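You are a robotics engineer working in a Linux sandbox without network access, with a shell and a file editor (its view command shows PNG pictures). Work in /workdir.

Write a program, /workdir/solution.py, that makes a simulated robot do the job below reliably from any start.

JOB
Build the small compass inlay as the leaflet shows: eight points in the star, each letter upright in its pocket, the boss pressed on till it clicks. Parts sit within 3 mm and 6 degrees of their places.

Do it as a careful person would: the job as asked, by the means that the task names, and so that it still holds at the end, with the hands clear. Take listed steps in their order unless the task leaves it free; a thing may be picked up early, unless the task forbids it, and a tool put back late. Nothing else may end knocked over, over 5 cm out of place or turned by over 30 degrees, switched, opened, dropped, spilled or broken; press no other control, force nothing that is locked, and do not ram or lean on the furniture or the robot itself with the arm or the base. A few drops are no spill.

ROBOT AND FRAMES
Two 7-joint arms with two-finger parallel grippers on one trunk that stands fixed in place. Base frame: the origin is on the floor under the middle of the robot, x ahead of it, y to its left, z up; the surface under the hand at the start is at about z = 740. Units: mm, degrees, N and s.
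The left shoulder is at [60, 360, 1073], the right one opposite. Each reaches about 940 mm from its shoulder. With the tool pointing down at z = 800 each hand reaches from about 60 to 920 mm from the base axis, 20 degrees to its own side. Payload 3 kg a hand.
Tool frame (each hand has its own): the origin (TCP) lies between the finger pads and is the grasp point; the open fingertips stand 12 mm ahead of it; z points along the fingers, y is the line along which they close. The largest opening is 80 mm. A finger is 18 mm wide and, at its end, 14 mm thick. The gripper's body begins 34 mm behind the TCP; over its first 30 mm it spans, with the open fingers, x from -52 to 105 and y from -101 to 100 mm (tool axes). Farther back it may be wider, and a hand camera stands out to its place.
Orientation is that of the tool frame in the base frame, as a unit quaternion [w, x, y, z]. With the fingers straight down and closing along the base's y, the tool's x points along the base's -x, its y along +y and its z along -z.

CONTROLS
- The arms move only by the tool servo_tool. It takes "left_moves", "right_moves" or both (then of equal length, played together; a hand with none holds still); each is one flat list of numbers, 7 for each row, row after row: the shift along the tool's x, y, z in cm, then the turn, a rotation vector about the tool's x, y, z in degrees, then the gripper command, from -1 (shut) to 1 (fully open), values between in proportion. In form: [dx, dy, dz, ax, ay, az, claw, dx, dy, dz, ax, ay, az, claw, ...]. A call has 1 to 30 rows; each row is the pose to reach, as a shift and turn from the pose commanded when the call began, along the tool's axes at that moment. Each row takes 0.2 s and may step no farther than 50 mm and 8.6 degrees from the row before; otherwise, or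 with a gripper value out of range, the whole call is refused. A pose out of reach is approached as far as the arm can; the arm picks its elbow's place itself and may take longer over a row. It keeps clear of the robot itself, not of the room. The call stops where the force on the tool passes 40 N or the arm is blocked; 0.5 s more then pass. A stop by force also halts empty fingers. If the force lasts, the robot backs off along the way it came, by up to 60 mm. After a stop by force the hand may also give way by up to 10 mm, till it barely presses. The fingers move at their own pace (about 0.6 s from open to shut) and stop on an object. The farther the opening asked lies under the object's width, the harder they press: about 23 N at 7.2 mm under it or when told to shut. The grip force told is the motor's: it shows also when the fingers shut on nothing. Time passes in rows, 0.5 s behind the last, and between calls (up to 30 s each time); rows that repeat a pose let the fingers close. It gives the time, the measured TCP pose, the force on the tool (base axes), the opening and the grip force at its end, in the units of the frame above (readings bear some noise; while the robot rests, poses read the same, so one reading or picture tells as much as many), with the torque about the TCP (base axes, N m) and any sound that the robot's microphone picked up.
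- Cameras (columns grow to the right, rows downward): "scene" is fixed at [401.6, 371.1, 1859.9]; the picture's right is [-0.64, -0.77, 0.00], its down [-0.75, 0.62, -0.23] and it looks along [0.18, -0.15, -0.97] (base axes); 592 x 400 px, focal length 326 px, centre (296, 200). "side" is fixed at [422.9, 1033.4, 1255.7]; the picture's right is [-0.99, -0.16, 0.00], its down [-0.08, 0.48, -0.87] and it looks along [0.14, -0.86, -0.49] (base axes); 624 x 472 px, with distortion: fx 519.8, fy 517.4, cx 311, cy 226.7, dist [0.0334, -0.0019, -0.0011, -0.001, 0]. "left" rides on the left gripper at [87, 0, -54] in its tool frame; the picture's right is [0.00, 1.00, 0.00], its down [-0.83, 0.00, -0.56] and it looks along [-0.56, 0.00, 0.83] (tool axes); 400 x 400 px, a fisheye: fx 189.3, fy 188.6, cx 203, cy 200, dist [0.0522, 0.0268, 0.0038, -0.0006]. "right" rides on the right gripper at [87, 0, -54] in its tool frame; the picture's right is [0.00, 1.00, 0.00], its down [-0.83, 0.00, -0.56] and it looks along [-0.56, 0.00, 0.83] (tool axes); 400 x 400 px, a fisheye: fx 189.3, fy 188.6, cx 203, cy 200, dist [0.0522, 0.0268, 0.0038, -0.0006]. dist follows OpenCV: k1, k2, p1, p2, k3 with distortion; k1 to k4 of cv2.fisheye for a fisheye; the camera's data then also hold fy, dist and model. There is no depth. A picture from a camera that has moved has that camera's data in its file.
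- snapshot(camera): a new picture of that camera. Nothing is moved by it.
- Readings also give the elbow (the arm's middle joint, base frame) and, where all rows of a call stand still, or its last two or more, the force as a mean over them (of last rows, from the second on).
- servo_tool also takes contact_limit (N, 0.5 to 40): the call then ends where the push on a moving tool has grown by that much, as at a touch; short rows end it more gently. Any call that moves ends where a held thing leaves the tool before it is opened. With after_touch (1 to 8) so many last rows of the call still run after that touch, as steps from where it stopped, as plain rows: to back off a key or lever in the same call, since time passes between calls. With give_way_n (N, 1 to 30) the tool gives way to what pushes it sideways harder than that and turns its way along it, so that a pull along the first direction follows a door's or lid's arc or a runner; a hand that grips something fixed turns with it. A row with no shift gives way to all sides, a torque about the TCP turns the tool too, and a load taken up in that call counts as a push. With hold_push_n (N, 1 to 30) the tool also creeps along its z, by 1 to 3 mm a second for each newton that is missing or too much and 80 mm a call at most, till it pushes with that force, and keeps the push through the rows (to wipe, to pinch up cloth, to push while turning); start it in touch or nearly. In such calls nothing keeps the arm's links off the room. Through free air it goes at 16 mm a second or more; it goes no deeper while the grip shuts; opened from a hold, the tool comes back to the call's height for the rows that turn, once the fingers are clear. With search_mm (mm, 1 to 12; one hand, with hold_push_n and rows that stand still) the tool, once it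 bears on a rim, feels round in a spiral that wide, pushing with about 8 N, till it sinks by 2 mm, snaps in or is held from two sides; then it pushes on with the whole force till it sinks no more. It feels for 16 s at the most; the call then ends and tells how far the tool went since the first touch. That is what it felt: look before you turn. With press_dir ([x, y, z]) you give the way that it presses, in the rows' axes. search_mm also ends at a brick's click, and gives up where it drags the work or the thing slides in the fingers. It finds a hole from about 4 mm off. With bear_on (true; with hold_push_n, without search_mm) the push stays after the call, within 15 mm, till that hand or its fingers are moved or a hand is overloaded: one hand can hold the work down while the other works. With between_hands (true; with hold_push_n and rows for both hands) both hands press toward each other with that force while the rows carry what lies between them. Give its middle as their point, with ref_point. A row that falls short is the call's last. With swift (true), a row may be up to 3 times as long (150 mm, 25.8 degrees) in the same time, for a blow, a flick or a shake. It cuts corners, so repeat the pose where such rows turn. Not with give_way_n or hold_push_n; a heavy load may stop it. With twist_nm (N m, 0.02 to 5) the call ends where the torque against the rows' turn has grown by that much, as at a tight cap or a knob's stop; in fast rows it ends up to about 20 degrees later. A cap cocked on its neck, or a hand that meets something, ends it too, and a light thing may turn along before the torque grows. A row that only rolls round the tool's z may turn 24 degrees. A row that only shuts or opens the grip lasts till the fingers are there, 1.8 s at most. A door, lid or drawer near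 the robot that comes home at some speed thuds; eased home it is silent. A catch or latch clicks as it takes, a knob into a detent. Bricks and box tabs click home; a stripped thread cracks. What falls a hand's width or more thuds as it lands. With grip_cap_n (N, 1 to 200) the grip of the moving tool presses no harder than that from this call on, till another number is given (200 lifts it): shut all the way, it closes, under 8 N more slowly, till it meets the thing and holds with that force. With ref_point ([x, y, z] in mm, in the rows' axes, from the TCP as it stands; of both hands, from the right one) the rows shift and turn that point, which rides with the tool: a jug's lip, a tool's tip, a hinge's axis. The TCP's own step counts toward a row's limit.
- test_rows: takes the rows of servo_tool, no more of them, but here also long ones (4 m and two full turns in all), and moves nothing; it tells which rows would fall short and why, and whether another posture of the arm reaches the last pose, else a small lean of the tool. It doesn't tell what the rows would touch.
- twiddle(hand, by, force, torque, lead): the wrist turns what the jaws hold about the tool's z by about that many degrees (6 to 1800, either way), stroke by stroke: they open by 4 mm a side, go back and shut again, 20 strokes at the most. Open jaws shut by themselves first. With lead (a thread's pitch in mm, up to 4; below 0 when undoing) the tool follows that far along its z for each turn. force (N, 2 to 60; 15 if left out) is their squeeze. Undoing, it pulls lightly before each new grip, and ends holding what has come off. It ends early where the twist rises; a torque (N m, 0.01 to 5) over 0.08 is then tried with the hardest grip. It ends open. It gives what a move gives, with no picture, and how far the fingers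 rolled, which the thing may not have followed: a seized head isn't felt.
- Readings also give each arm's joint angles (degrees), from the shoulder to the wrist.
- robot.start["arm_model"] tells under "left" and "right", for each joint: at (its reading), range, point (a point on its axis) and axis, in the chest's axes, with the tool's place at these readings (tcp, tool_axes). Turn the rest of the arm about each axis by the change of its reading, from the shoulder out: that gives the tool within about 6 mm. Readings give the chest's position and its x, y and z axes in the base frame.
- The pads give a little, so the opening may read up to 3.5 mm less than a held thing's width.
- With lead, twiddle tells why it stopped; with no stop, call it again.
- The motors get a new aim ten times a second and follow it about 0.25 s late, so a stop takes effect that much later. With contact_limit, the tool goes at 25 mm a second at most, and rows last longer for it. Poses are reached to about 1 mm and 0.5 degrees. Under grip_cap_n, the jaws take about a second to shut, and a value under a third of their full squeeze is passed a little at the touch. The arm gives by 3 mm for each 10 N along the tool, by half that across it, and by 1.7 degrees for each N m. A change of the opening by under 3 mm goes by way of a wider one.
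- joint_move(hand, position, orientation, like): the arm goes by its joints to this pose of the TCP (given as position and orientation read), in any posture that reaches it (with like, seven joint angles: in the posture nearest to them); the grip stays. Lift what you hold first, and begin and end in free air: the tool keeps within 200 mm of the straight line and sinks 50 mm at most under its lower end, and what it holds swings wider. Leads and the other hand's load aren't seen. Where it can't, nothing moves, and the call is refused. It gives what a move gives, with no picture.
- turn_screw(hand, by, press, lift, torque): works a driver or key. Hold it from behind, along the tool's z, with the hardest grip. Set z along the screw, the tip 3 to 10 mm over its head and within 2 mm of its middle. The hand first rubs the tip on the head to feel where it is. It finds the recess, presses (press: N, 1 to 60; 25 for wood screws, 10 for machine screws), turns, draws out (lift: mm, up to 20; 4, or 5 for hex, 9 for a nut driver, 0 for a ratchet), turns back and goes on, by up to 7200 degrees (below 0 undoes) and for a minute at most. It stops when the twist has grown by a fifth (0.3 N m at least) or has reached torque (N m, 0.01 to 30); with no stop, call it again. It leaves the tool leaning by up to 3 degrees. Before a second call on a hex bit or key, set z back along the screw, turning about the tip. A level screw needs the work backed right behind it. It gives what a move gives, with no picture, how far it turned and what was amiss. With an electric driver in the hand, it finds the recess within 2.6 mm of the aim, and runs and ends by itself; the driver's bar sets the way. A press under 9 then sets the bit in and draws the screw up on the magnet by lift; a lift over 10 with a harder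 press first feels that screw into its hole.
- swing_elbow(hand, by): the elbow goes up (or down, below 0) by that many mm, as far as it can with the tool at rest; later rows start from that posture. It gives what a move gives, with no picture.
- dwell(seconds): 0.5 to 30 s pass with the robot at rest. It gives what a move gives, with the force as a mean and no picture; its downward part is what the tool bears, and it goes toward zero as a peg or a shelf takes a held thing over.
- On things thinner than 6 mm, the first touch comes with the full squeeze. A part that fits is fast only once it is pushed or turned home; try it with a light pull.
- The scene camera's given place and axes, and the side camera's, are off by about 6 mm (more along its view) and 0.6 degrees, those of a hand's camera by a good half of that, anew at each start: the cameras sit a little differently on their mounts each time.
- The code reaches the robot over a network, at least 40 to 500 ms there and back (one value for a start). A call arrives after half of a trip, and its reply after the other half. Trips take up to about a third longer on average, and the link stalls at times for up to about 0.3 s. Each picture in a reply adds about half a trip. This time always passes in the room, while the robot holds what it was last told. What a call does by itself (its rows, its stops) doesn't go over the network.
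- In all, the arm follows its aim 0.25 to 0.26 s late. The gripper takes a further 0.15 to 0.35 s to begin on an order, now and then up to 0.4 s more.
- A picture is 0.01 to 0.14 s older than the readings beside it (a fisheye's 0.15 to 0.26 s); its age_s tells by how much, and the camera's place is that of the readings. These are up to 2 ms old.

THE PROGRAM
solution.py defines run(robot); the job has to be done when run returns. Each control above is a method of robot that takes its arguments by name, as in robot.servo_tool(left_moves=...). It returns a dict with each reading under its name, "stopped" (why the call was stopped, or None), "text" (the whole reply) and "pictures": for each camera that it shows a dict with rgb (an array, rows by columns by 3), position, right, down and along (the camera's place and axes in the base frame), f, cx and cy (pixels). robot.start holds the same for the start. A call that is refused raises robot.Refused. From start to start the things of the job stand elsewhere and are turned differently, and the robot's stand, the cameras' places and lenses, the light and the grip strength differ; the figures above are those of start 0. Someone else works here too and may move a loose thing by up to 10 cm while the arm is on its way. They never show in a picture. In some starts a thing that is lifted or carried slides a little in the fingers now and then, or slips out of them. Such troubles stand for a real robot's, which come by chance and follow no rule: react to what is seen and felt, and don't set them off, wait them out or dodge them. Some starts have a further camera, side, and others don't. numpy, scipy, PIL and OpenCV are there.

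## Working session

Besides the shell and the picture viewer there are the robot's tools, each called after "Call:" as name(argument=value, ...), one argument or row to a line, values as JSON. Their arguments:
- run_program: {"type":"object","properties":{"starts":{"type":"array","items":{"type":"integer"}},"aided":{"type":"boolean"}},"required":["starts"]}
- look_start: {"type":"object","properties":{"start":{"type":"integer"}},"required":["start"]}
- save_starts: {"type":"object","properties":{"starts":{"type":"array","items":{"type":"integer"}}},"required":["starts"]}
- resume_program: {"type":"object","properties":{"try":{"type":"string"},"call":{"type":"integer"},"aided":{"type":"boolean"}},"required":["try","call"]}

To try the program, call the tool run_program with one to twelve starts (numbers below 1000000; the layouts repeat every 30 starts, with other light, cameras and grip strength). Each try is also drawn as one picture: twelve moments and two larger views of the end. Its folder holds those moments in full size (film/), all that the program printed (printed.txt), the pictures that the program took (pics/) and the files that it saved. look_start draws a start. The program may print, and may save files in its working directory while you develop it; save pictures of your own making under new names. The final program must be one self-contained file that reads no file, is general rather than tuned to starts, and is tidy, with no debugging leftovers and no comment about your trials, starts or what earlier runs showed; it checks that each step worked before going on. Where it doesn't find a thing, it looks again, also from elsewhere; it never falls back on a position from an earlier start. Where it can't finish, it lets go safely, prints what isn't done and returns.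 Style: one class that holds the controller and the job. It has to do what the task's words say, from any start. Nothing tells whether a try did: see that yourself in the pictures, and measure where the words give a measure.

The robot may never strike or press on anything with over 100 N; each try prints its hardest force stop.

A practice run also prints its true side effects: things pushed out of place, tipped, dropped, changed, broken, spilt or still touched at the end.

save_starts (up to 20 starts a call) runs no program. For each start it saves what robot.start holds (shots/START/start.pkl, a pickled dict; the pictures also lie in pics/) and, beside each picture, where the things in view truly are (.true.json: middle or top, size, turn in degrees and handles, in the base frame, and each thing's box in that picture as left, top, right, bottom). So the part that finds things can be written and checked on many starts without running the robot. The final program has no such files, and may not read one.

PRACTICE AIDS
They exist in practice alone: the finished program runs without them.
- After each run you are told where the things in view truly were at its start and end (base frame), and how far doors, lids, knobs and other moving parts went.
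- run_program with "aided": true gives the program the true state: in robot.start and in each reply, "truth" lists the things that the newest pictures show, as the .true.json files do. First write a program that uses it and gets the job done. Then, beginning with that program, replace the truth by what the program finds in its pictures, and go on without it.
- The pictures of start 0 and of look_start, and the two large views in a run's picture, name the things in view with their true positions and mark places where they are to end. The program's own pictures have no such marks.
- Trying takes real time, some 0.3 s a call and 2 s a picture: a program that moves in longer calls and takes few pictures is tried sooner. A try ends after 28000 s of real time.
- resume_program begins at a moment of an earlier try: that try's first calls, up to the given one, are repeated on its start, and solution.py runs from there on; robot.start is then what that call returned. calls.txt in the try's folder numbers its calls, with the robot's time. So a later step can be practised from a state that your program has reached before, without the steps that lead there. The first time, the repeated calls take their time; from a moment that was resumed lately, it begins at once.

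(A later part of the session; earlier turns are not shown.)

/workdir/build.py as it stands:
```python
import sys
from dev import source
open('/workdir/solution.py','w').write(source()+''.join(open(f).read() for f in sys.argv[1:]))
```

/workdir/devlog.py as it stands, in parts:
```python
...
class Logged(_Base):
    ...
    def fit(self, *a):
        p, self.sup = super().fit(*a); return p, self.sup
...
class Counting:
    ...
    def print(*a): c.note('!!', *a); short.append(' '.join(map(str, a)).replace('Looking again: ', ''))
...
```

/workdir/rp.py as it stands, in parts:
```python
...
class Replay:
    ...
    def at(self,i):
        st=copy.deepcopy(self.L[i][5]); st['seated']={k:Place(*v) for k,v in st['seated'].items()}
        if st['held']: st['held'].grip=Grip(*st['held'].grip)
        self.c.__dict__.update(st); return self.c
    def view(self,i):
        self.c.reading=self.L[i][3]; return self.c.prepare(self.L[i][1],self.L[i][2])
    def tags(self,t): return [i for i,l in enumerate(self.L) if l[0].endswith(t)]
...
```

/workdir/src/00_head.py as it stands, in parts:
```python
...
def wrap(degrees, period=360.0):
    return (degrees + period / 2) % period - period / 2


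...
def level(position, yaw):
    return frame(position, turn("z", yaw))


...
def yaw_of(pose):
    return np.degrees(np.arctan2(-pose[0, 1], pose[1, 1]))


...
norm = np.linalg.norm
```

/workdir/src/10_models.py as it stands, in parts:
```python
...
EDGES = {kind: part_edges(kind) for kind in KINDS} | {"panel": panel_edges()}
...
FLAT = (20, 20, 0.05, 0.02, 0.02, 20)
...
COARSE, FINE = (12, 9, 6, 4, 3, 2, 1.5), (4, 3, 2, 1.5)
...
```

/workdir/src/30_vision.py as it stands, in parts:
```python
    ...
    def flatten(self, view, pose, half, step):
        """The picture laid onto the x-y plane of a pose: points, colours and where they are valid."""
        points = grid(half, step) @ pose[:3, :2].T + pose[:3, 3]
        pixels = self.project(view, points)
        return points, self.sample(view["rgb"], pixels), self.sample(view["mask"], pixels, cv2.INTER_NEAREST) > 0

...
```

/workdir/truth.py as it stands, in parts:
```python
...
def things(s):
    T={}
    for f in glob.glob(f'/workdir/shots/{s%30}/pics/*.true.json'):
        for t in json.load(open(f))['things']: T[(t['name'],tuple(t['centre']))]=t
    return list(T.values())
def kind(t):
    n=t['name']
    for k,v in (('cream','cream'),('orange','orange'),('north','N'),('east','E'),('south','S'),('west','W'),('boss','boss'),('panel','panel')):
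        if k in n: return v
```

```bash
cd /workdir && cat src/50_survey.py src/60_job.py; cat nn.sh dev.py
```

```text
    # ------------------------------------------------------------------ taking bearings

    def scan_room(self):
        """Finds the panel and the leaflet roughly, with both arms out of the scene camera's way."""
        for hand in HANDS:
            self.park(hand)
        views = [self.look(camera) for camera in ("scene", *HANDS)]
        self.panel = self.face_north(views[:1], self.spot_panel(views[:1], self.table + PANEL_HEIGHT)[0])
        self.leaflet = self.spot_leaflet(views)[1]

    def feel_table(self, hand):
        """Learns the table's height from a touch on the panel's ring."""
        spots = [self.panel @ level([x, y, FINGERTIP], 0) for x, y in circle(POCKET_RADIUS, 4, 45)]
        spot = min(spots, key=lambda spot: self.distance(hand, spot))
        contact = tool(spot[:3, 3], self.bearing(hand, spot))
        self.travel(hand, shifted(contact, 25 * UP), 0)
        if self.touch(hand, shifted(contact, -15 * UP)):
            self.push(hand, 3)
            self.table = self.pose(hand)[2, 3] - FINGERTIP - PANEL_HEIGHT
            self.panel = at_height(self.panel, self.table + PANEL_HEIGHT)

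    def calibrate(self, hand):
        """Learns from views of the panel where it lies and where the hand's camera sits."""
        for _ in range(5):
            views = [self.overlook(hand, self.panel, 160)]
            rough, score = self.spot_panel(views, self.table + PANEL_HEIGHT)
            if score < 0.4:
                self.scan_room()
                continue
            self.panel = rough
            if hand == HANDS[0]:
                self.feel_table(hand)
            middle = self.inwards(hand, self.panel, max(self.distance(hand, self.panel) - 720, 0))
            views += [self.overlook(hand, shifted(middle, (x, y * SIDE[hand], 0)), *stance) for x, y, *stance in CALIBRATION]
            self.panel, misfit = self.fit_mount(hand, views, self.face_north(views, self.panel))
            if misfit < 0.6:
                return
            self.mount[hand] = self.nominal_mount[hand]
        raise RuntimeError(f"the {hand} camera got no steady view of the panel")

    def track_panel(self, view, guess):
        """Takes the panel's pose from a picture, if that shows it near the guess."""
        covers = [(place.kind, guess @ place.pose) for place in self.seated.values()]
        covers += [(self.held.kind, view["tool"] @ self.held.pose)] if self.held else []
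        view = self.without(view, [carry(pose, corners(kind)) for kind, pose in covers])
        pose, support = self.fit([view], EDGES["panel"], guess, FLAT, COARSE)
        found = support > 0.72 and len(self.visible_edges(view, EDGES["panel"], pose)) > 60
        if found:
            self.panel = at_height(levelled(pose), self.table + PANEL_HEIGHT)
        return found

    def find_panel(self):
        """Looks for the panel from above, from one side after another; returns the picture that shows it."""
        for yaw in (0, -60, 40, -120):
            view = self.overlook(self.hand_for(self.panel), self.panel, 110 if self.held else 160, yaw)
            rough, score = self.spot_panel([view], self.table + PANEL_HEIGHT)
            if self.track_panel(view, self.panel) or self.track_panel(view, self.face_north([view], rough)):
                return view
            if score > 0.4:
                self.panel = self.face_north([view], rough)
            elif not self.held:
                self.scan_room()
        raise RuntimeError("the panel is not to be seen")

    def survey(self):
        """Looks over the table on both sides of the panel, more closely each time, till no part is missing."""
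        for height, yaw, xs, ys in SURVEYS:
            if any(map(self.lacking, KINDS)):
                views = [self.overlook(hand, level([x, self.panel[1, 3] + SIDE[hand] * y, 0], 0), height, yaw)
                         for hand in sorted(HANDS, key=lambda hand: hand != self.hand) for y in ys for x in xs]
                self.take_stock(views)
                if yaw:
                    self.find_strays(views)

    def measure(self, views, place):
        """The part that lies in or nearly in a place, if the pictures show one there."""
        found = []
        for rise, slack in itertools.product((0, 5, 10), (LEVEL, FREE)):
            part = self.sighting(views, place.kind, shifted(self.panel @ place.pose, rise * UP), slack, COARSE[2:], TOP_EDGES)
            if part.doubt < 0.9 and slack == LEVEL and self.lies_in(part, place, 4) and abs(part.pose[2, 3] - (self.panel @ place.pose)[2, 3]) < 2.5:
                return part
            found.append(part)
        part = min(found, key=lambda part: part.doubt)
        return part if part.doubt < 0.9 and self.lies_in(part, place, 12) else None

    # ------------------------------------------------------------------ handling parts

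    def forget(self, part):
        self.loose = [other for other in self.loose if other is not part]

    def pick(self, part, grip):
        hand, kind, relative, askew = grip.hand, part.kind, grip_pose(*grip[1:]), not self.on_table(part)
        self.travel(hand, shifted(levelled(part.pose) @ relative @ frame(-20 * UP), 30 * UP), GRIP_WIDTH[kind] + 2 * FINGER_ROOM)
        self.forget(part)
        part = self.sighting([self.look(hand)] + part.views * askew, kind, part.pose, FREE if askew else FLAT, COARSE[1:])
        if part.doubt > 0.9:
            raise RuntimeError(f"the {kind} part is not where it was seen")
        goal = levelled(part.pose) @ relative
        self.approach(hand, shifted(goal, (grip.depth + 3 + 10 * askew) * UP))
        if not self.touch(hand, goal, 4.0, 2.0):
            self.settle(hand, goal)
        elif (self.pose(hand) - goal)[2, 3] > askew * (grip.depth - 4):
            self.fail(hand, goal, f"a finger met something beside the {kind} part")
        self.move(hand, self.aim[hand], rest=5, opening=0)
        if not -2.5 < self.reading[hand + "_width"] - GRIP_WIDTH[kind] < 2.5 + 8 * askew:
            self.fail(hand, goal, f"the fingers missed the {kind} part")
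        in_hand = inv(self.pose(hand)) @ part.pose
        in_hand[1, 3] = 0
        if not askew:
            view = self.look(hand)
            pose, support = self.fit([view], EDGES[kind], view["tool"] @ in_hand, FLAT, COARSE[2:])
            if support < 0.5:
                self.fail(hand, goal, f"the {kind} part does not sit in the fingers as meant")
            in_hand = inv(view["tool"]) @ pose
        self.held = SimpleNamespace(kind=kind, pose=in_hand, grip=grip, askew=askew)

    def track_held(self, view):
        """Follows the held part if the picture shows that it has slid in the fingers."""
        edges, before = EDGES[self.held.kind], view["tool"] @ self.held.pose
        pose, support = self.fit([view], edges, before, FLAT, FINE)
        if support < 0.6 or apart(pose, before) > 1.3 or abs(yaw_of(inv(before) @ pose)) > 2:
            guesses = [view["tool"] @ frame([0, 0, sink], turn("y", tilt)) @ self.held.pose for sink in (0, 4) for tilt in (0, -8, 8)]
            pose, support = max((self.fit([view], edges, guess, HELD, COARSE[2:], self.held.pose[:3, :3]) for guess in guesses),
                                key=lambda fit: fit[1])
        if support < 0.5:
            raise RuntimeError(f"the {self.held.kind} part has slid in the fingers")
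        self.held.pose = inv(view["tool"]) @ pose

    def let_go(self):
        """Opens the fingers just enough, and rises."""
        hand, self.held = self.hand, None
        opening = np.clip(self.reading[hand + "_width"] + FINGER_ROOM, self.opening[hand], 80)
        self.move(hand, self.aim[hand], rest=4, opening=opening)
        self.move(hand, self.raised(self.aim[hand]), step=12)

    def set_down(self, rest):
        kind, goal = self.held.kind, rest @ grip_pose(*self.held.grip[1:])
        self.travel(self.hand, self.raised(goal))
        self.touch(self.hand, shifted(goal, -6 * UP), 3.0, 2.0)
        self.let_go()
        self.loose.append(SimpleNamespace(kind=kind, pose=rest, views=[]))

    def put_away(self):
        """Sets the held part down on the nearest free spot that this grip can reach."""
        hand, now = self.hand, self.aim[self.hand]

        def cost(rest):
            ways = self.grips(self.held.kind, rest, 0)
            return ways.get(self.held.grip[:3], (np.inf,))[0] + norm(rotvec(inv(now) @ rest @ inv(self.held.pose))) / 200

        rest = min(self.rests(self.held.kind, now), key=cost, default=None)
        if rest is None:
            raise RuntimeError(f"there is no free spot for the {hand} hand's part")
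        self.set_down(rest)

    def insert(self, place):
        """Brings the held part into its place; the first touch tells whether it has gone in or stands on a rim."""
        hand, (outwards, entry, _) = self.hand, ENTRY[place.kind]

        def tool_at(y, z):
            return self.panel @ place.pose @ level([0, y, z], 0) @ inv(self.held.pose)

        def is_in():
            return self.clicked if place.kind == "boss" else (self.pose(hand) - tool_at(0, 0))[2, 3] < RECESS - 2.2

        for _ in range(5):
            if self.strain(hand, tool_at(0, 0)) == np.inf:
                raise RuntimeError(f"the place of the {place.name} is out of reach with this grip")
            self.travel(hand, self.raised(tool_at(0, 0)))
            view = self.look(hand)
            self.track_held(view)
            if not self.track_panel(view, self.panel):
                self.find_panel()
                continue
            self.approach(hand, tool_at(outwards, entry + 3))
            self.touch(hand, tool_at(outwards, 2.5))
            for _ in range(2):
                if not is_in():
                    self.push(hand, 20 if place.kind == "boss" else 8, search_mm=4)
            if is_in() and place.kind == "cream":
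                self.touch(hand, tool_at(3, 2.5), 2.0, 1.0)
            if is_in() and self.track_panel(self.look(hand), self.panel):
                return self.let_go()
        self.fail(hand, tool_at(0, 0), f"the {place.name} did not go in")

    def drag(self, spot, way, force, without=None):
        """Lays the shut fingertips on a spot and draws what lies under them along the way."""
        spot = level(spot[:3, 3], self.bearing(self.hand_for(spot), spot))
        ways = self.grips("boss", spot, GRIP_DEPTH, without)
        if not ways:
            raise RuntimeError("a part lies out of reach")
        hand, yaw, lean = min(ways, key=lambda key: ways[key][0] + self.distance(key[0], spot) / 1000)
        contact = spot @ grip_pose(yaw, lean, 0)
        self.travel(hand, shifted(contact, 25 * UP), 0)
        self.approach(hand, shifted(contact, 6 * UP))
        if self.touch(hand, shifted(contact, -4 * UP)):
            self.push(hand, force)
            self.push(hand, force, way)
        self.move(hand, shifted(self.aim[hand], 25 * UP), step=10)

    def draw_clear(self, part):
        """Draws a part that is hard to grip to a freer spot within easy reach."""
        obstacles = self.obstacles(part.pose, part)

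        def merit(way):
            lane = part.pose[:3, 3] + np.linspace(0.3, 1, 4)[:, None] * way
            gaps = np.min([outside(outline, carry(inverse, lane)) for outline, inverse, _ in obstacles] + [self.leaflet_gap(lane)], axis=0)
            distance = min(self.distance(hand, shifted(part.pose, way)) for hand in HANDS)
            return np.minimum(gaps, 60).mean() - max(distance - 770, 420 - distance, 0) / 2 - norm(way) / 20

        self.drag(part.pose, max(lift(np.vstack([circle(50, 16), circle(100, 16)]), 0), key=merit), 4, part)
        self.forget(part)
        self.take_stock([self.overlook(self.hand, self.aim[self.hand], 130)])
        if any(apart(part.pose, other.pose) < 10 for other in self.loose):
            self.fail(self.hand, part.pose, f"the {part.kind} part did not follow the finger")

    def draw_panel(self, place):
        """Draws the panel a little towards the arm that is nearer to a place out of reach."""
        hand = min(HANDS, key=lambda hand: self.distance(hand, self.panel @ place.pose))
        spots = [self.panel @ level([x, y, 0], 0) for x, y in circle(POCKET_RADIUS, 4, 45)]
        self.drag(min(spots, key=lambda spot: self.distance(hand, spot)), -25 * heading(self.bearing(hand, self.panel)), 25)
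        self.find_panel()

    # ------------------------------------------------------------------ the job

    def inspect(self, places):
        """Looks at these places from two sides and presses home what lies nearly right; returns the pictures."""
        for attempt, yaws in enumerate(((0, -90), (-130, -40), (30, -60))):
            middle, height = (self.panel, 150) if len(places) > 1 else (self.panel @ places[0].pose, 100)
            hand = self.hand_for(middle)
            views = [self.overlook(hand, middle, height, yaw) for yaw in yaws]
            if not all(self.track_panel(view, self.panel) for view in views):
                raise RuntimeError("the panel has moved")
            doubtful = []
            for place, part in [(place, self.measure(views, place)) for place in places]:
                if part and self.lies_in(part, place, SNUG if attempt < 2 else TOLERANCE) and (place.kind != "boss" or self.clicked):
                    self.seated[place.name] = place
                elif attempt < 2 and (self.press_home(part, place) if part else place.name in self.seated):
                    doubtful.append(place)
                else:
                    self.seated.pop(place.name, None)
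                    self.adopt([part] if part else [])
            if not doubtful:
                return views
            places = doubtful

    def press_home(self, part, place):
        """Presses on a part and draws it into its place, if it lies nearly enough right for that."""
        offset = inv(self.panel @ place.pose) @ part.pose
        if norm(offset[:2, 3]) > (TOLERANCE if place.kind == "boss" else 8) or abs(wrap(yaw_of(offset), PERIOD[part.kind])) > 6:
            return False
        if place.kind == "boss":
            self.drag(shifted(part.pose, DOME * UP), np.zeros(3), 30)
        else:
            self.drag(part.pose, (self.panel @ place.pose - part.pose)[:3, 3] * (1, 1, 0), 6)
        return True

    def recover(self):
        """Empties the hand, and finds out afresh where everything near it and on the panel lies."""
        if self.held:
            self.find_panel()
            self.put_away()
        else:
            self.let_go()
        where = self.aim[self.hand]
        views = [self.overlook(self.hand, where, 170)]
        if not self.track_panel(views[0], self.panel):
            self.find_panel()
        self.loose = list(filter(self.on_table, self.loose))
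        self.take_stock(views)
        if any(map(self.lacking, KINDS)):
            views.append(self.overlook(self.hand, where, 150, -90))
            self.take_stock(views[1:])
        if any(map(self.lacking, KINDS)) or apart(where, self.panel) < 250:
            self.find_strays(views + self.inspect(PLACES))

    def advance(self, step):
        """Does the next useful thing for a step of the leaflet."""
        places = [place for place in step if place.name not in self.seated]
        kinds = {place.kind for place in places}
        if not any(part.kind in kinds for part in self.loose):
            self.survey()
        strays = [part for part in self.loose if not self.on_table(part)]
        parts = strays or [part for part in self.loose if part.kind in kinds]
        if not parts:
            raise RuntimeError(f"no {places[0].kind} part is to be seen")
        seats = [] if strays else [seat for place in places for seat in self.seats(place)]
        if seats and not any(cost < 6 for _, ways in seats for cost, _ in ways.values()):
            return self.draw_panel(places[0])
        plan = self.plan_direct(parts, seats)
        if plan[0] > 4:
            plan = min([plan] + [self.plan_relay(part, seats) for part in parts], key=lambda plan: plan[0])
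        cost, part, grip, goal = plan
        if cost > 7 and (awkward := [part for part in parts if self.needs_drawing(part, cost)]):
            return self.draw_clear(awkward[0])
        if cost == np.inf:
            raise RuntimeError(f"there is no way to bring the {places[0].name} to its place")
        self.pick(part, grip)
        if not isinstance(goal, Place):
            return self.set_down(goal)
        self.insert(goal)
        self.seated[goal.name] = goal
        self.inspect([goal] if len(places) > 1 else list(self.seated.values()))
        if any(map(self.lacking, kinds)) and goal.name not in self.seated:
            raise RuntimeError(f"the {goal.name} does not lie in its place")

    def needs_drawing(self, part, cost):
        """Whether a part lies so badly that it is better drawn aside first; a finger has little hold on the boss's dome."""
        taking = self.grips(part.kind, part.pose, -2.5, part)
        hopeless = part.kind == "boss" or any(apart(part.pose, bad) < 1e-6 for _, bad in self.failures)
        return cost == np.inf if hopeless else self.pair(taking, taking)[0] > 5

    def open_step(self):
        return next((step for step in STEPS if any(place.name not in self.seated for place in step)), None)

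    def build(self):
        troubles, calibrated, unsure = (RuntimeError, self.robot.Refused), False, False
        for _ in range(60):
            try:
                if not calibrated:
                    self.scan_room()
                    for hand in HANDS:
                        self.calibrate(hand)
                    calibrated = True
                elif unsure:
                    self.recover()
                elif self.open_step():
                    self.advance(self.open_step())
                else:
                    break
                unsure = False
            except troubles as trouble:
                print(f"Looking again: {trouble}.")
                unsure = True
        for action in [self.put_away] * bool(self.held) + [self.let_go, lambda: self.park(self.hand)]:
            with contextlib.suppress(*troubles):
                action()
        missing = [place.name for place in PLACES if place.name not in self.seated]
        print(f"Not in place: {', '.join(missing)}." if missing else "The compass is built.")


def run(robot):
    CompassInlay(robot).build()
#!/bin/bash
# condensed notes
grep -v "mv {'contact_limit': [0-9.]*} miss .* w [0-9.]*  $" $1/notes.txt | sed -e "s/the force on the tool changed by.*/TOUCH/; s/it sank and bears again, or is held from two sides; the comm/SANK/; s/{'hold_push_n': \([0-9]*\), 'search_mm': 4}/search\1/; s/{'hold_push_n': \([0-9]*\)}/push\1/; s/{'contact_limit': \([0-9.]*\)}/lim\1/; s/ F \[[^]]*\]//; s/  */ /g" | cut -c1-150
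import pickle, types, glob, sys, time
import numpy as np
np.set_printoptions(suppress=True,precision=2,linewidth=200)
def source():
    return ''.join(open(f).read() for f in sorted(glob.glob('/workdir/src/[0-9]*.py')))
```

```bash
cd /workdir && python build.py devlog.py && python -c "import ast;ast.parse(open('solution.py').read())" && cp solution.py v/sol_013.py
```

```text
(no output)
```

Call:
run_program(
  starts=[10,11,16,19],
)

```text
start 10: the program ran to its end; ended at 992 s after 421 calls; force stops 0; side effects: none; picture: runs/013_start10/film.png
truly, at the start (base frame, mm): routed inlay panel middle [693.0, 84.0, 762.0], turned -86.0 degrees; cream compass point middle [412.0, 325.0, 750.0], turned 135.0 degrees; cream compass point middle [746.0, -150.0, 750.0], turned 86.0 degrees; cream compass point middle [588.0, -145.0, 750.0], turned -96.0 degrees; cream compass point middle [776.0, 311.0, 750.0], turned 66.0 degrees; orange compass point middle [519.0, -380.0, 750.0], turned -91.0 degrees; orange compass point middle [614.0, 354.0, 750.0], turned 141.0 degrees; orange compass point middle [463.0, -277.0, 750.0], turned 37.0 degrees; orange compass point middle [892.0, 381.0, 750.0], turned -165.0 degrees; north letter tile middle [710.0, -407.0, 750.0], turned -33.0 degrees; east letter tile middle [675.0, 441.0, 750.0], turned -31.0 degrees; south letter tile middle [448.0, 447.0, 750.0], turned 10.0 degrees; west letter tile middle [912.0, -278.0, 750.0], turned -84.0 degrees; brass center boss middle [620.0, -266.0, 750.0], turned 157.0 degrees; sample box lid flap middle [603.0, -594.0, 741.0], turned to 0.0 degrees (shut 90.0, open 0.0)
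truly, at the end (base frame, mm): routed inlay panel middle [692.0, 85.0, 762.0], turned -86.0 degrees; cream compass point middle [621.0, 80.0, 765.0], turned 95.0 degrees; cream compass point middle [735.0, 88.0, 765.0], turned -86.0 degrees; cream compass point middle [682.0, 25.0, 765.0], turned -176.0 degrees; cream compass point middle [674.0, 140.0, 765.0], turned 3.0 degrees; orange compass point middle [722.0, 46.0, 765.0], turned -131.0 degrees; orange compass point middle [634.0, 122.0, 765.0], turned 49.0 degrees; orange compass point middle [641.0, 41.0, 765.0], turned 139.0 degrees; orange compass point middle [716.0, 127.0, 765.0], turned -41.0 degrees; north letter tile middle [807.0, 93.0, 765.0], turned 94.0 degrees; east letter tile middle [688.0, -46.0, 765.0], turned -86.0 degrees; south letter tile middle [549.0, 74.0, 765.0], turned -86.0 degrees; west letter tile middle [669.0, 214.0, 765.0], turned -85.0 degrees; brass center boss middle [678.0, 84.0, 785.0], turned 72.0 degrees; sample box left lid wing middle [478.0, -692.0, 741.0], turned to 0.0 degrees (shut 90.0, open 0.0); sample box lid flap middle [603.0, -594.0, 741.0], turned to 0.0 degrees (shut 90.0, open 0.0)
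truly, parts that move: sample box lid flap turns from 90 (shut) to 0 (open) degrees: 0 at the start, 0 to 0 on the way, 0 at the end; sample box left lid wing turns from 90 (shut) to 0 (open) degrees: 0 at the start, 0 to 0 on the way, 0 at the end; sample box right lid wing turns from 90 (shut) to 0 (open) degrees: 0 at the start, 0 to 0 on the way, 0 at the end
the orange part is not where it was seen. | The compass is built.

start 11: the program ran to its end; ended at 918 s after 406 calls; force stops 0; side effects: none; picture: runs/013_start11/film.png
truly, at the start (base frame, mm): routed inlay panel middle [747.0, 35.0, 762.0], turned -90.0 degrees; cream compass point middle [712.0, 257.0, 750.0], turned -80.0 degrees; cream compass point middle [884.0, -224.0, 750.0], turned 141.0 degrees; cream compass point middle [699.0, -363.0, 750.0], turned -13.0 degrees; cream compass point middle [710.0, 514.0, 750.0], turned 109.0 degrees; orange compass point middle [698.0, -246.0, 750.0], turned 1.0 degrees; orange compass point middle [523.0, 351.0, 750.0], turned 87.0 degrees; orange compass point middle [514.0, -120.0, 750.0], turned 170.0 degrees; orange compass point middle [879.0, 254.0, 750.0], turned 116.0 degrees; north letter tile middle [636.0, -167.0, 750.0], turned 128.0 degrees; east letter tile middle [800.0, 333.0, 750.0], turned 44.0 degrees; south letter tile middle [493.0, 159.0, 750.0], turned 149.0 degrees; west letter tile middle [773.0, -237.0, 750.0], turned 23.0 degrees; brass center boss middle [505.0, -218.0, 750.0], turned 33.0 degrees
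truly, at the end (base frame, mm): routed inlay panel middle [746.0, 36.0, 762.0], turned -90.0 degrees; cream compass point middle [731.0, 92.0, 765.0], turned 0.0 degrees; cream compass point middle [789.0, 36.0, 765.0], turned -90.0 degrees; cream compass point middle [732.0, -21.0, 765.0], turned -180.0 degrees; cream compass point middle [675.0, 36.0, 765.0], turned 90.0 degrees; orange compass point middle [774.0, -5.0, 765.0], turned -135.0 degrees; orange compass point middle [691.0, 76.0, 765.0], turned 45.0 degrees; orange compass point middle [691.0, -5.0, 765.0], turned 135.0 degrees; orange compass point middle [772.0, 76.0, 765.0], turned -45.0 degrees; north letter tile middle [862.0, 36.0, 765.0], turned 90.0 degrees; east letter tile middle [733.0, -95.0, 765.0], turned -90.0 degrees; south letter tile middle [602.0, 36.0, 765.0], turned -90.0 degrees; west letter tile middle [732.0, 165.0, 765.0], turned -90.0 degrees; brass center boss middle [732.0, 36.0, 785.0], turned -59.0 degrees; black clamp knob middle [653.0, 585.0, 751.0], turned 90.0 degrees; sample box left lid wing middle [528.0, -742.0, 741.0], turned to 0.0 degrees (shut 90.0, open 0.0)
truly, parts that move: sample box left lid wing turns from 90 (shut) to 0 (open) degrees: 0 at the start, 0 to 0 on the way, 0 at the end; sample box lid flap turns from 90 (shut) to 0 (open) degrees: 0 at the start, 0 to 0 on the way, 0 at the end; sample box lid turns from 90 (shut) to 0 (open) degrees: 0 at the start, 0 to 0 on the way, 0 at the end
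The compass is built.

start 16: the program ran to its end; ended at 968 s after 428 calls; force stops 0; side effects: none; picture: runs/013_start16/film.png
truly, at the start (base frame, mm): routed inlay panel middle [747.0, 70.0, 762.0], turned -89.0 degrees; cream compass point middle [510.0, 229.0, 750.0], turned -35.0 degrees; cream compass point middle [758.0, -286.0, 750.0], turned 90.0 degrees; cream compass point middle [705.0, -142.0, 750.0], turned -88.0 degrees; cream compass point middle [850.0, 415.0, 750.0], turned -158.0 degrees; orange compass point middle [917.0, -373.0, 750.0], turned -55.0 degrees; orange compass point middle [714.0, 468.0, 750.0], turned 48.0 degrees; orange compass point middle [511.0, -247.0, 750.0], turned 128.0 degrees; orange compass point middle [744.0, 346.0, 750.0], turned 144.0 degrees; north letter tile middle [741.0, -381.0, 750.0], turned -19.0 degrees; east letter tile middle [517.0, 363.0, 750.0], turned -136.0 degrees; south letter tile middle [614.0, 378.0, 750.0], turned -120.0 degrees; west letter tile middle [607.0, -227.0, 750.0], turned 172.0 degrees; brass center boss middle [808.0, -194.0, 750.0], turned 100.0 degrees; sample box lid flap middle [653.0, -594.0, 741.0], turned to 0.0 degrees (shut 90.0, open 0.0)
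truly, at the end (base frame, mm): routed inlay panel middle [747.0, 70.0, 762.0], turned -89.0 degrees; cream compass point middle [676.0, 68.0, 765.0], turned 91.0 degrees; cream compass point middle [732.0, 127.0, 765.0], turned 1.0 degrees; cream compass point middle [733.0, 13.0, 765.0], turned -179.0 degrees; cream compass point middle [791.0, 71.0, 765.0], turned -89.0 degrees; orange compass point middle [774.0, 31.0, 765.0], turned -134.0 degrees; orange compass point middle [691.0, 110.0, 765.0], turned 46.0 degrees; orange compass point middle [692.0, 28.0, 765.0], turned 136.0 degrees; orange compass point middle [774.0, 112.0, 765.0], turned -44.0 degrees; north letter tile middle [863.0, 72.0, 765.0], turned -89.0 degrees; east letter tile middle [735.0, -60.0, 765.0], turned -89.0 degrees; south letter tile middle [603.0, 67.0, 765.0], turned 91.0 degrees; west letter tile middle [730.0, 200.0, 765.0], turned -89.0 degrees; brass center boss middle [733.0, 70.0, 785.0], turned 13.0 degrees; sample box left lid wing middle [528.0, -692.0, 741.0], turned to 0.0 degrees (shut 90.0, open 0.0); sample box lid flap middle [653.0, -594.0, 741.0], turned to 0.0 degrees (shut 90.0, open 0.0)
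truly, parts that move: sample box lid flap turns from 90 (shut) to 0 (open) degrees: 0 at the start, 0 to 0 on the way, 0 at the end; sample box left lid wing turns from 90 (shut) to 0 (open) degrees: 0 at the start, 0 to 0 on the way, 0 at the end; sample box right lid wing turns from 90 (shut) to 0 (open) degrees: 0 at the start, 0 to 0 on the way, 0 at the end
The compass is built.

start 19: the program ran to its end; ended at 828 s after 406 calls; force stops 0; side effects: none; picture: runs/013_start19/film.png
truly, at the start (base frame, mm): routed inlay panel middle [601.0, 42.0, 762.0], turned -3.0 degrees; cream compass point middle [707.0, 295.0, 750.0], turned -25.0 degrees; cream compass point middle [875.0, -229.0, 750.0], turned 108.0 degrees; cream compass point middle [542.0, -202.0, 750.0], turned -80.0 degrees; cream compass point middle [565.0, 400.0, 750.0], turned 9.0 degrees; orange compass point middle [661.0, -274.0, 750.0], turned -132.0 degrees; orange compass point middle [491.0, 292.0, 750.0], turned 3.0 degrees; orange compass point middle [641.0, -433.0, 750.0], turned 130.0 degrees; orange compass point middle [776.0, 485.0, 750.0], turned -82.0 degrees; north letter tile middle [772.0, -275.0, 750.0], turned -14.0 degrees; east letter tile middle [838.0, 342.0, 750.0], turned 148.0 degrees; south letter tile middle [687.0, 444.0, 750.0], turned -153.0 degrees; west letter tile middle [915.0, -328.0, 750.0], turned 49.0 degrees; brass center boss middle [686.0, -183.0, 750.0], turned -2.0 degrees; leaflet middle [950.0, 64.0, 873.0], turned -103.0 degrees; sample box lid flap middle [603.0, -644.0, 741.0], turned to 0.0 degrees (shut 90.0, open 0.0)
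truly, at the end (base frame, mm): routed inlay panel middle [601.0, 41.0, 762.0], turned -3.0 degrees; cream compass point middle [603.0, 85.0, 765.0], turned -3.0 degrees; cream compass point middle [656.0, 25.0, 765.0], turned -93.0 degrees; cream compass point middle [598.0, -29.0, 765.0], turned 177.0 degrees; cream compass point middle [544.0, 31.0, 765.0], turned 87.0 degrees; orange compass point middle [639.0, -15.0, 765.0], turned -138.0 degrees; orange compass point middle [561.0, 71.0, 765.0], turned 42.0 degrees; orange compass point middle [558.0, -10.0, 765.0], turned 133.0 degrees; orange compass point middle [642.0, 66.0, 765.0], turned -48.0 degrees; north letter tile middle [607.0, 157.0, 765.0], turned -3.0 degrees; east letter tile middle [730.0, 21.0, 765.0], turned -3.0 degrees; south letter tile middle [594.0, -102.0, 765.0], turned 176.0 degrees; west letter tile middle [470.0, 34.0, 765.0], turned -3.0 degrees; brass center boss middle [600.0, 28.0, 785.0], turned -4.0 degrees; black clamp knob middle [603.0, 585.0, 751.0], turned 90.0 degrees; black clamp knob middle [603.0, 665.0, 751.0], turned 90.0 degrees
truly, parts that move: sample box lid flap turns from 90 (shut) to 0 (open) degrees: 0 at the start, 0 to 0 on the way, 0 at the end; sample box left lid wing turns from 90 (shut) to 0 (open) degrees: 0 at the start, 0 to 0 on the way, 0 at the end; sample box lid turns from 90 (shut) to 0 (open) degrees: 0 at the start, 0 to 0 on the way, 0 at the end
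The compass is built.
```

```bash
cd /workdir && cat rp.py truth.py && ls runs | tail -12 && ls runs/013_start10 | head && ./nn.sh runs/013_start10 | grep -E "AMISS|NONE|!!|SHORT|DRAG|SET"
```

```text
from dev import *
exec(source())
from truth import kind
import copy
class Replay:
    def __init__(self,run):
        self.L=pickle.load(open(f'runs/{run}/log.pkl','rb')); s=int(run.split('start')[1])%30
        self.c=CompassInlay(types.SimpleNamespace(start=pickle.load(open(f'shots/{s}/start.pkl','rb'))))
    def at(self,i):
        st=copy.deepcopy(self.L[i][5]); st['seated']={k:Place(*v) for k,v in st['seated'].items()}
        if st['held']: st['held'].grip=Grip(*st['held'].grip)
        self.c.__dict__.update(st); return self.c
    def view(self,i):
        self.c.reading=self.L[i][3]; return self.c.prepare(self.L[i][1],self.L[i][2])
    def tags(self,t): return [i for i,l in enumerate(self.L) if l[0].endswith(t)]
def overlay(c,v,edges,P,size=100,sc=3,reach=1.5):
    sh=c.visible_edges(v,edges,P); px,n,stg=c.find_edges(v,sh,P,reach); pr=c.project(v,carry(P,sh['point']))
    m=np.round((pr.min(0)+pr.max(0))/2-size/2).astype(int).clip(0,400-size)
    im=cv2.resize(np.clip(v['rgb'][m[1]:m[1]+size,m[0]:m[0]+size,::-1]*110*(0.6+.4*v['mask'][m[1]:m[1]+size,m[0]:m[0]+size,None]),0,255).astype(np.uint8),None,fx=sc,fy=sc,interpolation=cv2.INTER_CUBIC)
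    for p,q,s in zip(pr,px,stg):
        a=np.round((p-m+.5)*sc-.5).astype(int); b=np.round((q-m+.5)*sc-.5).astype(int)
        cv2.line(im,tuple(map(int,a)),tuple(map(int,b)),(0,255,0) if s>.1 else (0,255,255) if s>.03 else (255,0,255),1); im[a[1]%len(im),a[0]%len(im)]=255
    return im
import json,glob,numpy as np
def things(s):
    T={}
    for f in glob.glob(f'/workdir/shots/{s%30}/pics/*.true.json'):
        for t in json.load(open(f))['things']: T[(t['name'],tuple(t['centre']))]=t
    return list(T.values())
def kind(t):
    n=t['name']
    for k,v in (('cream','cream'),('orange','orange'),('north','N'),('east','E'),('south','S'),('west','W'),('boss','boss'),('panel','panel')):
        if k in n: return v
008_start25
009_start25
010_start25
011_start25
012_start1
012_start3
012_start4
012_start7
013_start10
013_start11
013_start16
013_start19
calls.txt
film
film.png
log.pkl
notes.txt
pics
printed.txt
solution.py
[149 342s p42] !! Looking again: the orange part is not where it was seen.
[230 540s p61] DRAG [890.8 386.3 760. ] [-70.7 70.7 0. ] 4
[264 625s p68] meas east point [ 0.1 -2.8 -0.3] [ 0. -0. 0.8] 0.09 AMISS
[264 625s p68] DRAG [682. 34.4 774.7] [ 0.3 -2.8 0. ] 6
[336 786s p84] SET DOWN [ 550.4 -166.9 760. ]
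[421 992s p104] !! The compass is built.
```

```bash
cd /workdir && for s in 11 16 19; do echo == $s; ./nn.sh runs/013_start$s | grep -E "AMISS|NONE|!!|SHORT|DRAG|SET"; done; du -sh runs; df -h /workdir | tail -1
```

```text
== 11
[110 253s p35] DRAG [ 887.8 -220.2 760. ] [-50. 0. 0.] 4
[129 295s p38] SET DOWN [478.7 35.2 760. ]
[243 552s p64] SET DOWN [583.6 241.3 760. ]
[312 712s p80] SHORT [-4.9 -2.5 -6.4] [-0.5 0.8 -0. ] (np.float64(691.2146133881979), np.float64(-137.7174794899975), np.float64(47.44240688764419)) [
[327 749s p84] SET DOWN [ 534.7 -162.8 760. ]
[406 918s p102] !! The compass is built.
== 16
[129 292s p37] SET DOWN [ 583.6 -136.5 760. ]
[229 513s p61] DRAG [ 912. -376.7 760. ] [-92.4 -38.3 0. ] 4
[249 565s p64] SET DOWN [ 583.3 -136.5 760. ]
[358 806s p90] SET DOWN [ 605.9 -180.7 760. ]
[412 927s p102] meas north point [ 0.4 -2.8 2.1] [0. 0. 0.5] 0.31 AMISS
[412 927s p102] DRAG [782.1 70.2 777.1] [ 2.8 0.4 -0. ] 6
[428 967s p104] !! The compass is built.
== 19
[111 229s p35] DRAG [ 880.7 -227.4 759.9] [-92.4 38.3 0. ] 4
[147 313s p42] meas west point [ 0.7 2.4 -2.3] [ 0. -0. -0.1] 0.19 AMISS
[147 313s p42] DRAG [545.9 31.2 772.6] [ 2.4 -0.8 0. ] 6
[327 670s p86] DRAG [ 914.4 -328.6 759.9] [-92.4 38.3 0. ] 4
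[362 739s p93] meas north point [-0.9 -2.2 -0.6] [0. 0. 0.3] 0.15 AMISS
[362 739s p93] DRAG [601.9 77.5 774.3] [1.1 2.2 0. ] 6
[406 828s p101] !! The compass is built.
1018M	runs
/dev/vda        252G  2.5G   79G   4% /
```

```bash
cd /workdir && cat > t26.py <<'E'
from rp import *
from truth import things
import os
acc={k:[] for k in 'NSEW'}
for run in sorted(os.listdir('runs')):
    if run[:3] not in('012','013'): continue
    R=Replay(run); s=int(run.split('start')[1])
    for k in 'NSEW':
        T=[t for t in things(s) if kind(t)==k]
        if not T: continue
        t=T[0]; c=np.array(t['centre']); key=[x for x in t if 'turn' in x or 'yaw' in x][0]; yaw=t[key]
        for i in R.tags('pick'):
            C=R.at(i); v=R.view(i)
            if norm(v['tool'][:2,3]-c[:2])>40 or v['tool'][2,3]>830: continue
            P,sup=C.fit([v],EDGES[k],level([c[0],c[1],760],yaw),FLAT,COARSE)
            if sup<0.6 or abs(wrap(yaw_of(P)-yaw))>8: continue
            _,col,val=C.flatten(v,P,20,0.2)
            acc[k].append((col/np.median(col[val]),val))
rows=[]
for k in 'NSEW':
    print(k,len(acc[k]))
    m=sum(c*v[...,None] for c,v in acc[k])/np.maximum(sum(v*1. for c,v in acc[k]),1)[...,None]
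    m=m/np.percentile(m,99)
    rows.append(np.vstack([m,0.5+2*(m-m[::-1,::-1])]))
cv2.imwrite('v/a.png',np.clip(np.hstack(rows)[...,::-1]*255,0,255).astype(np.uint8))
E
python t26.py
```

```text
N 14
S 16
E 16
W 14
```

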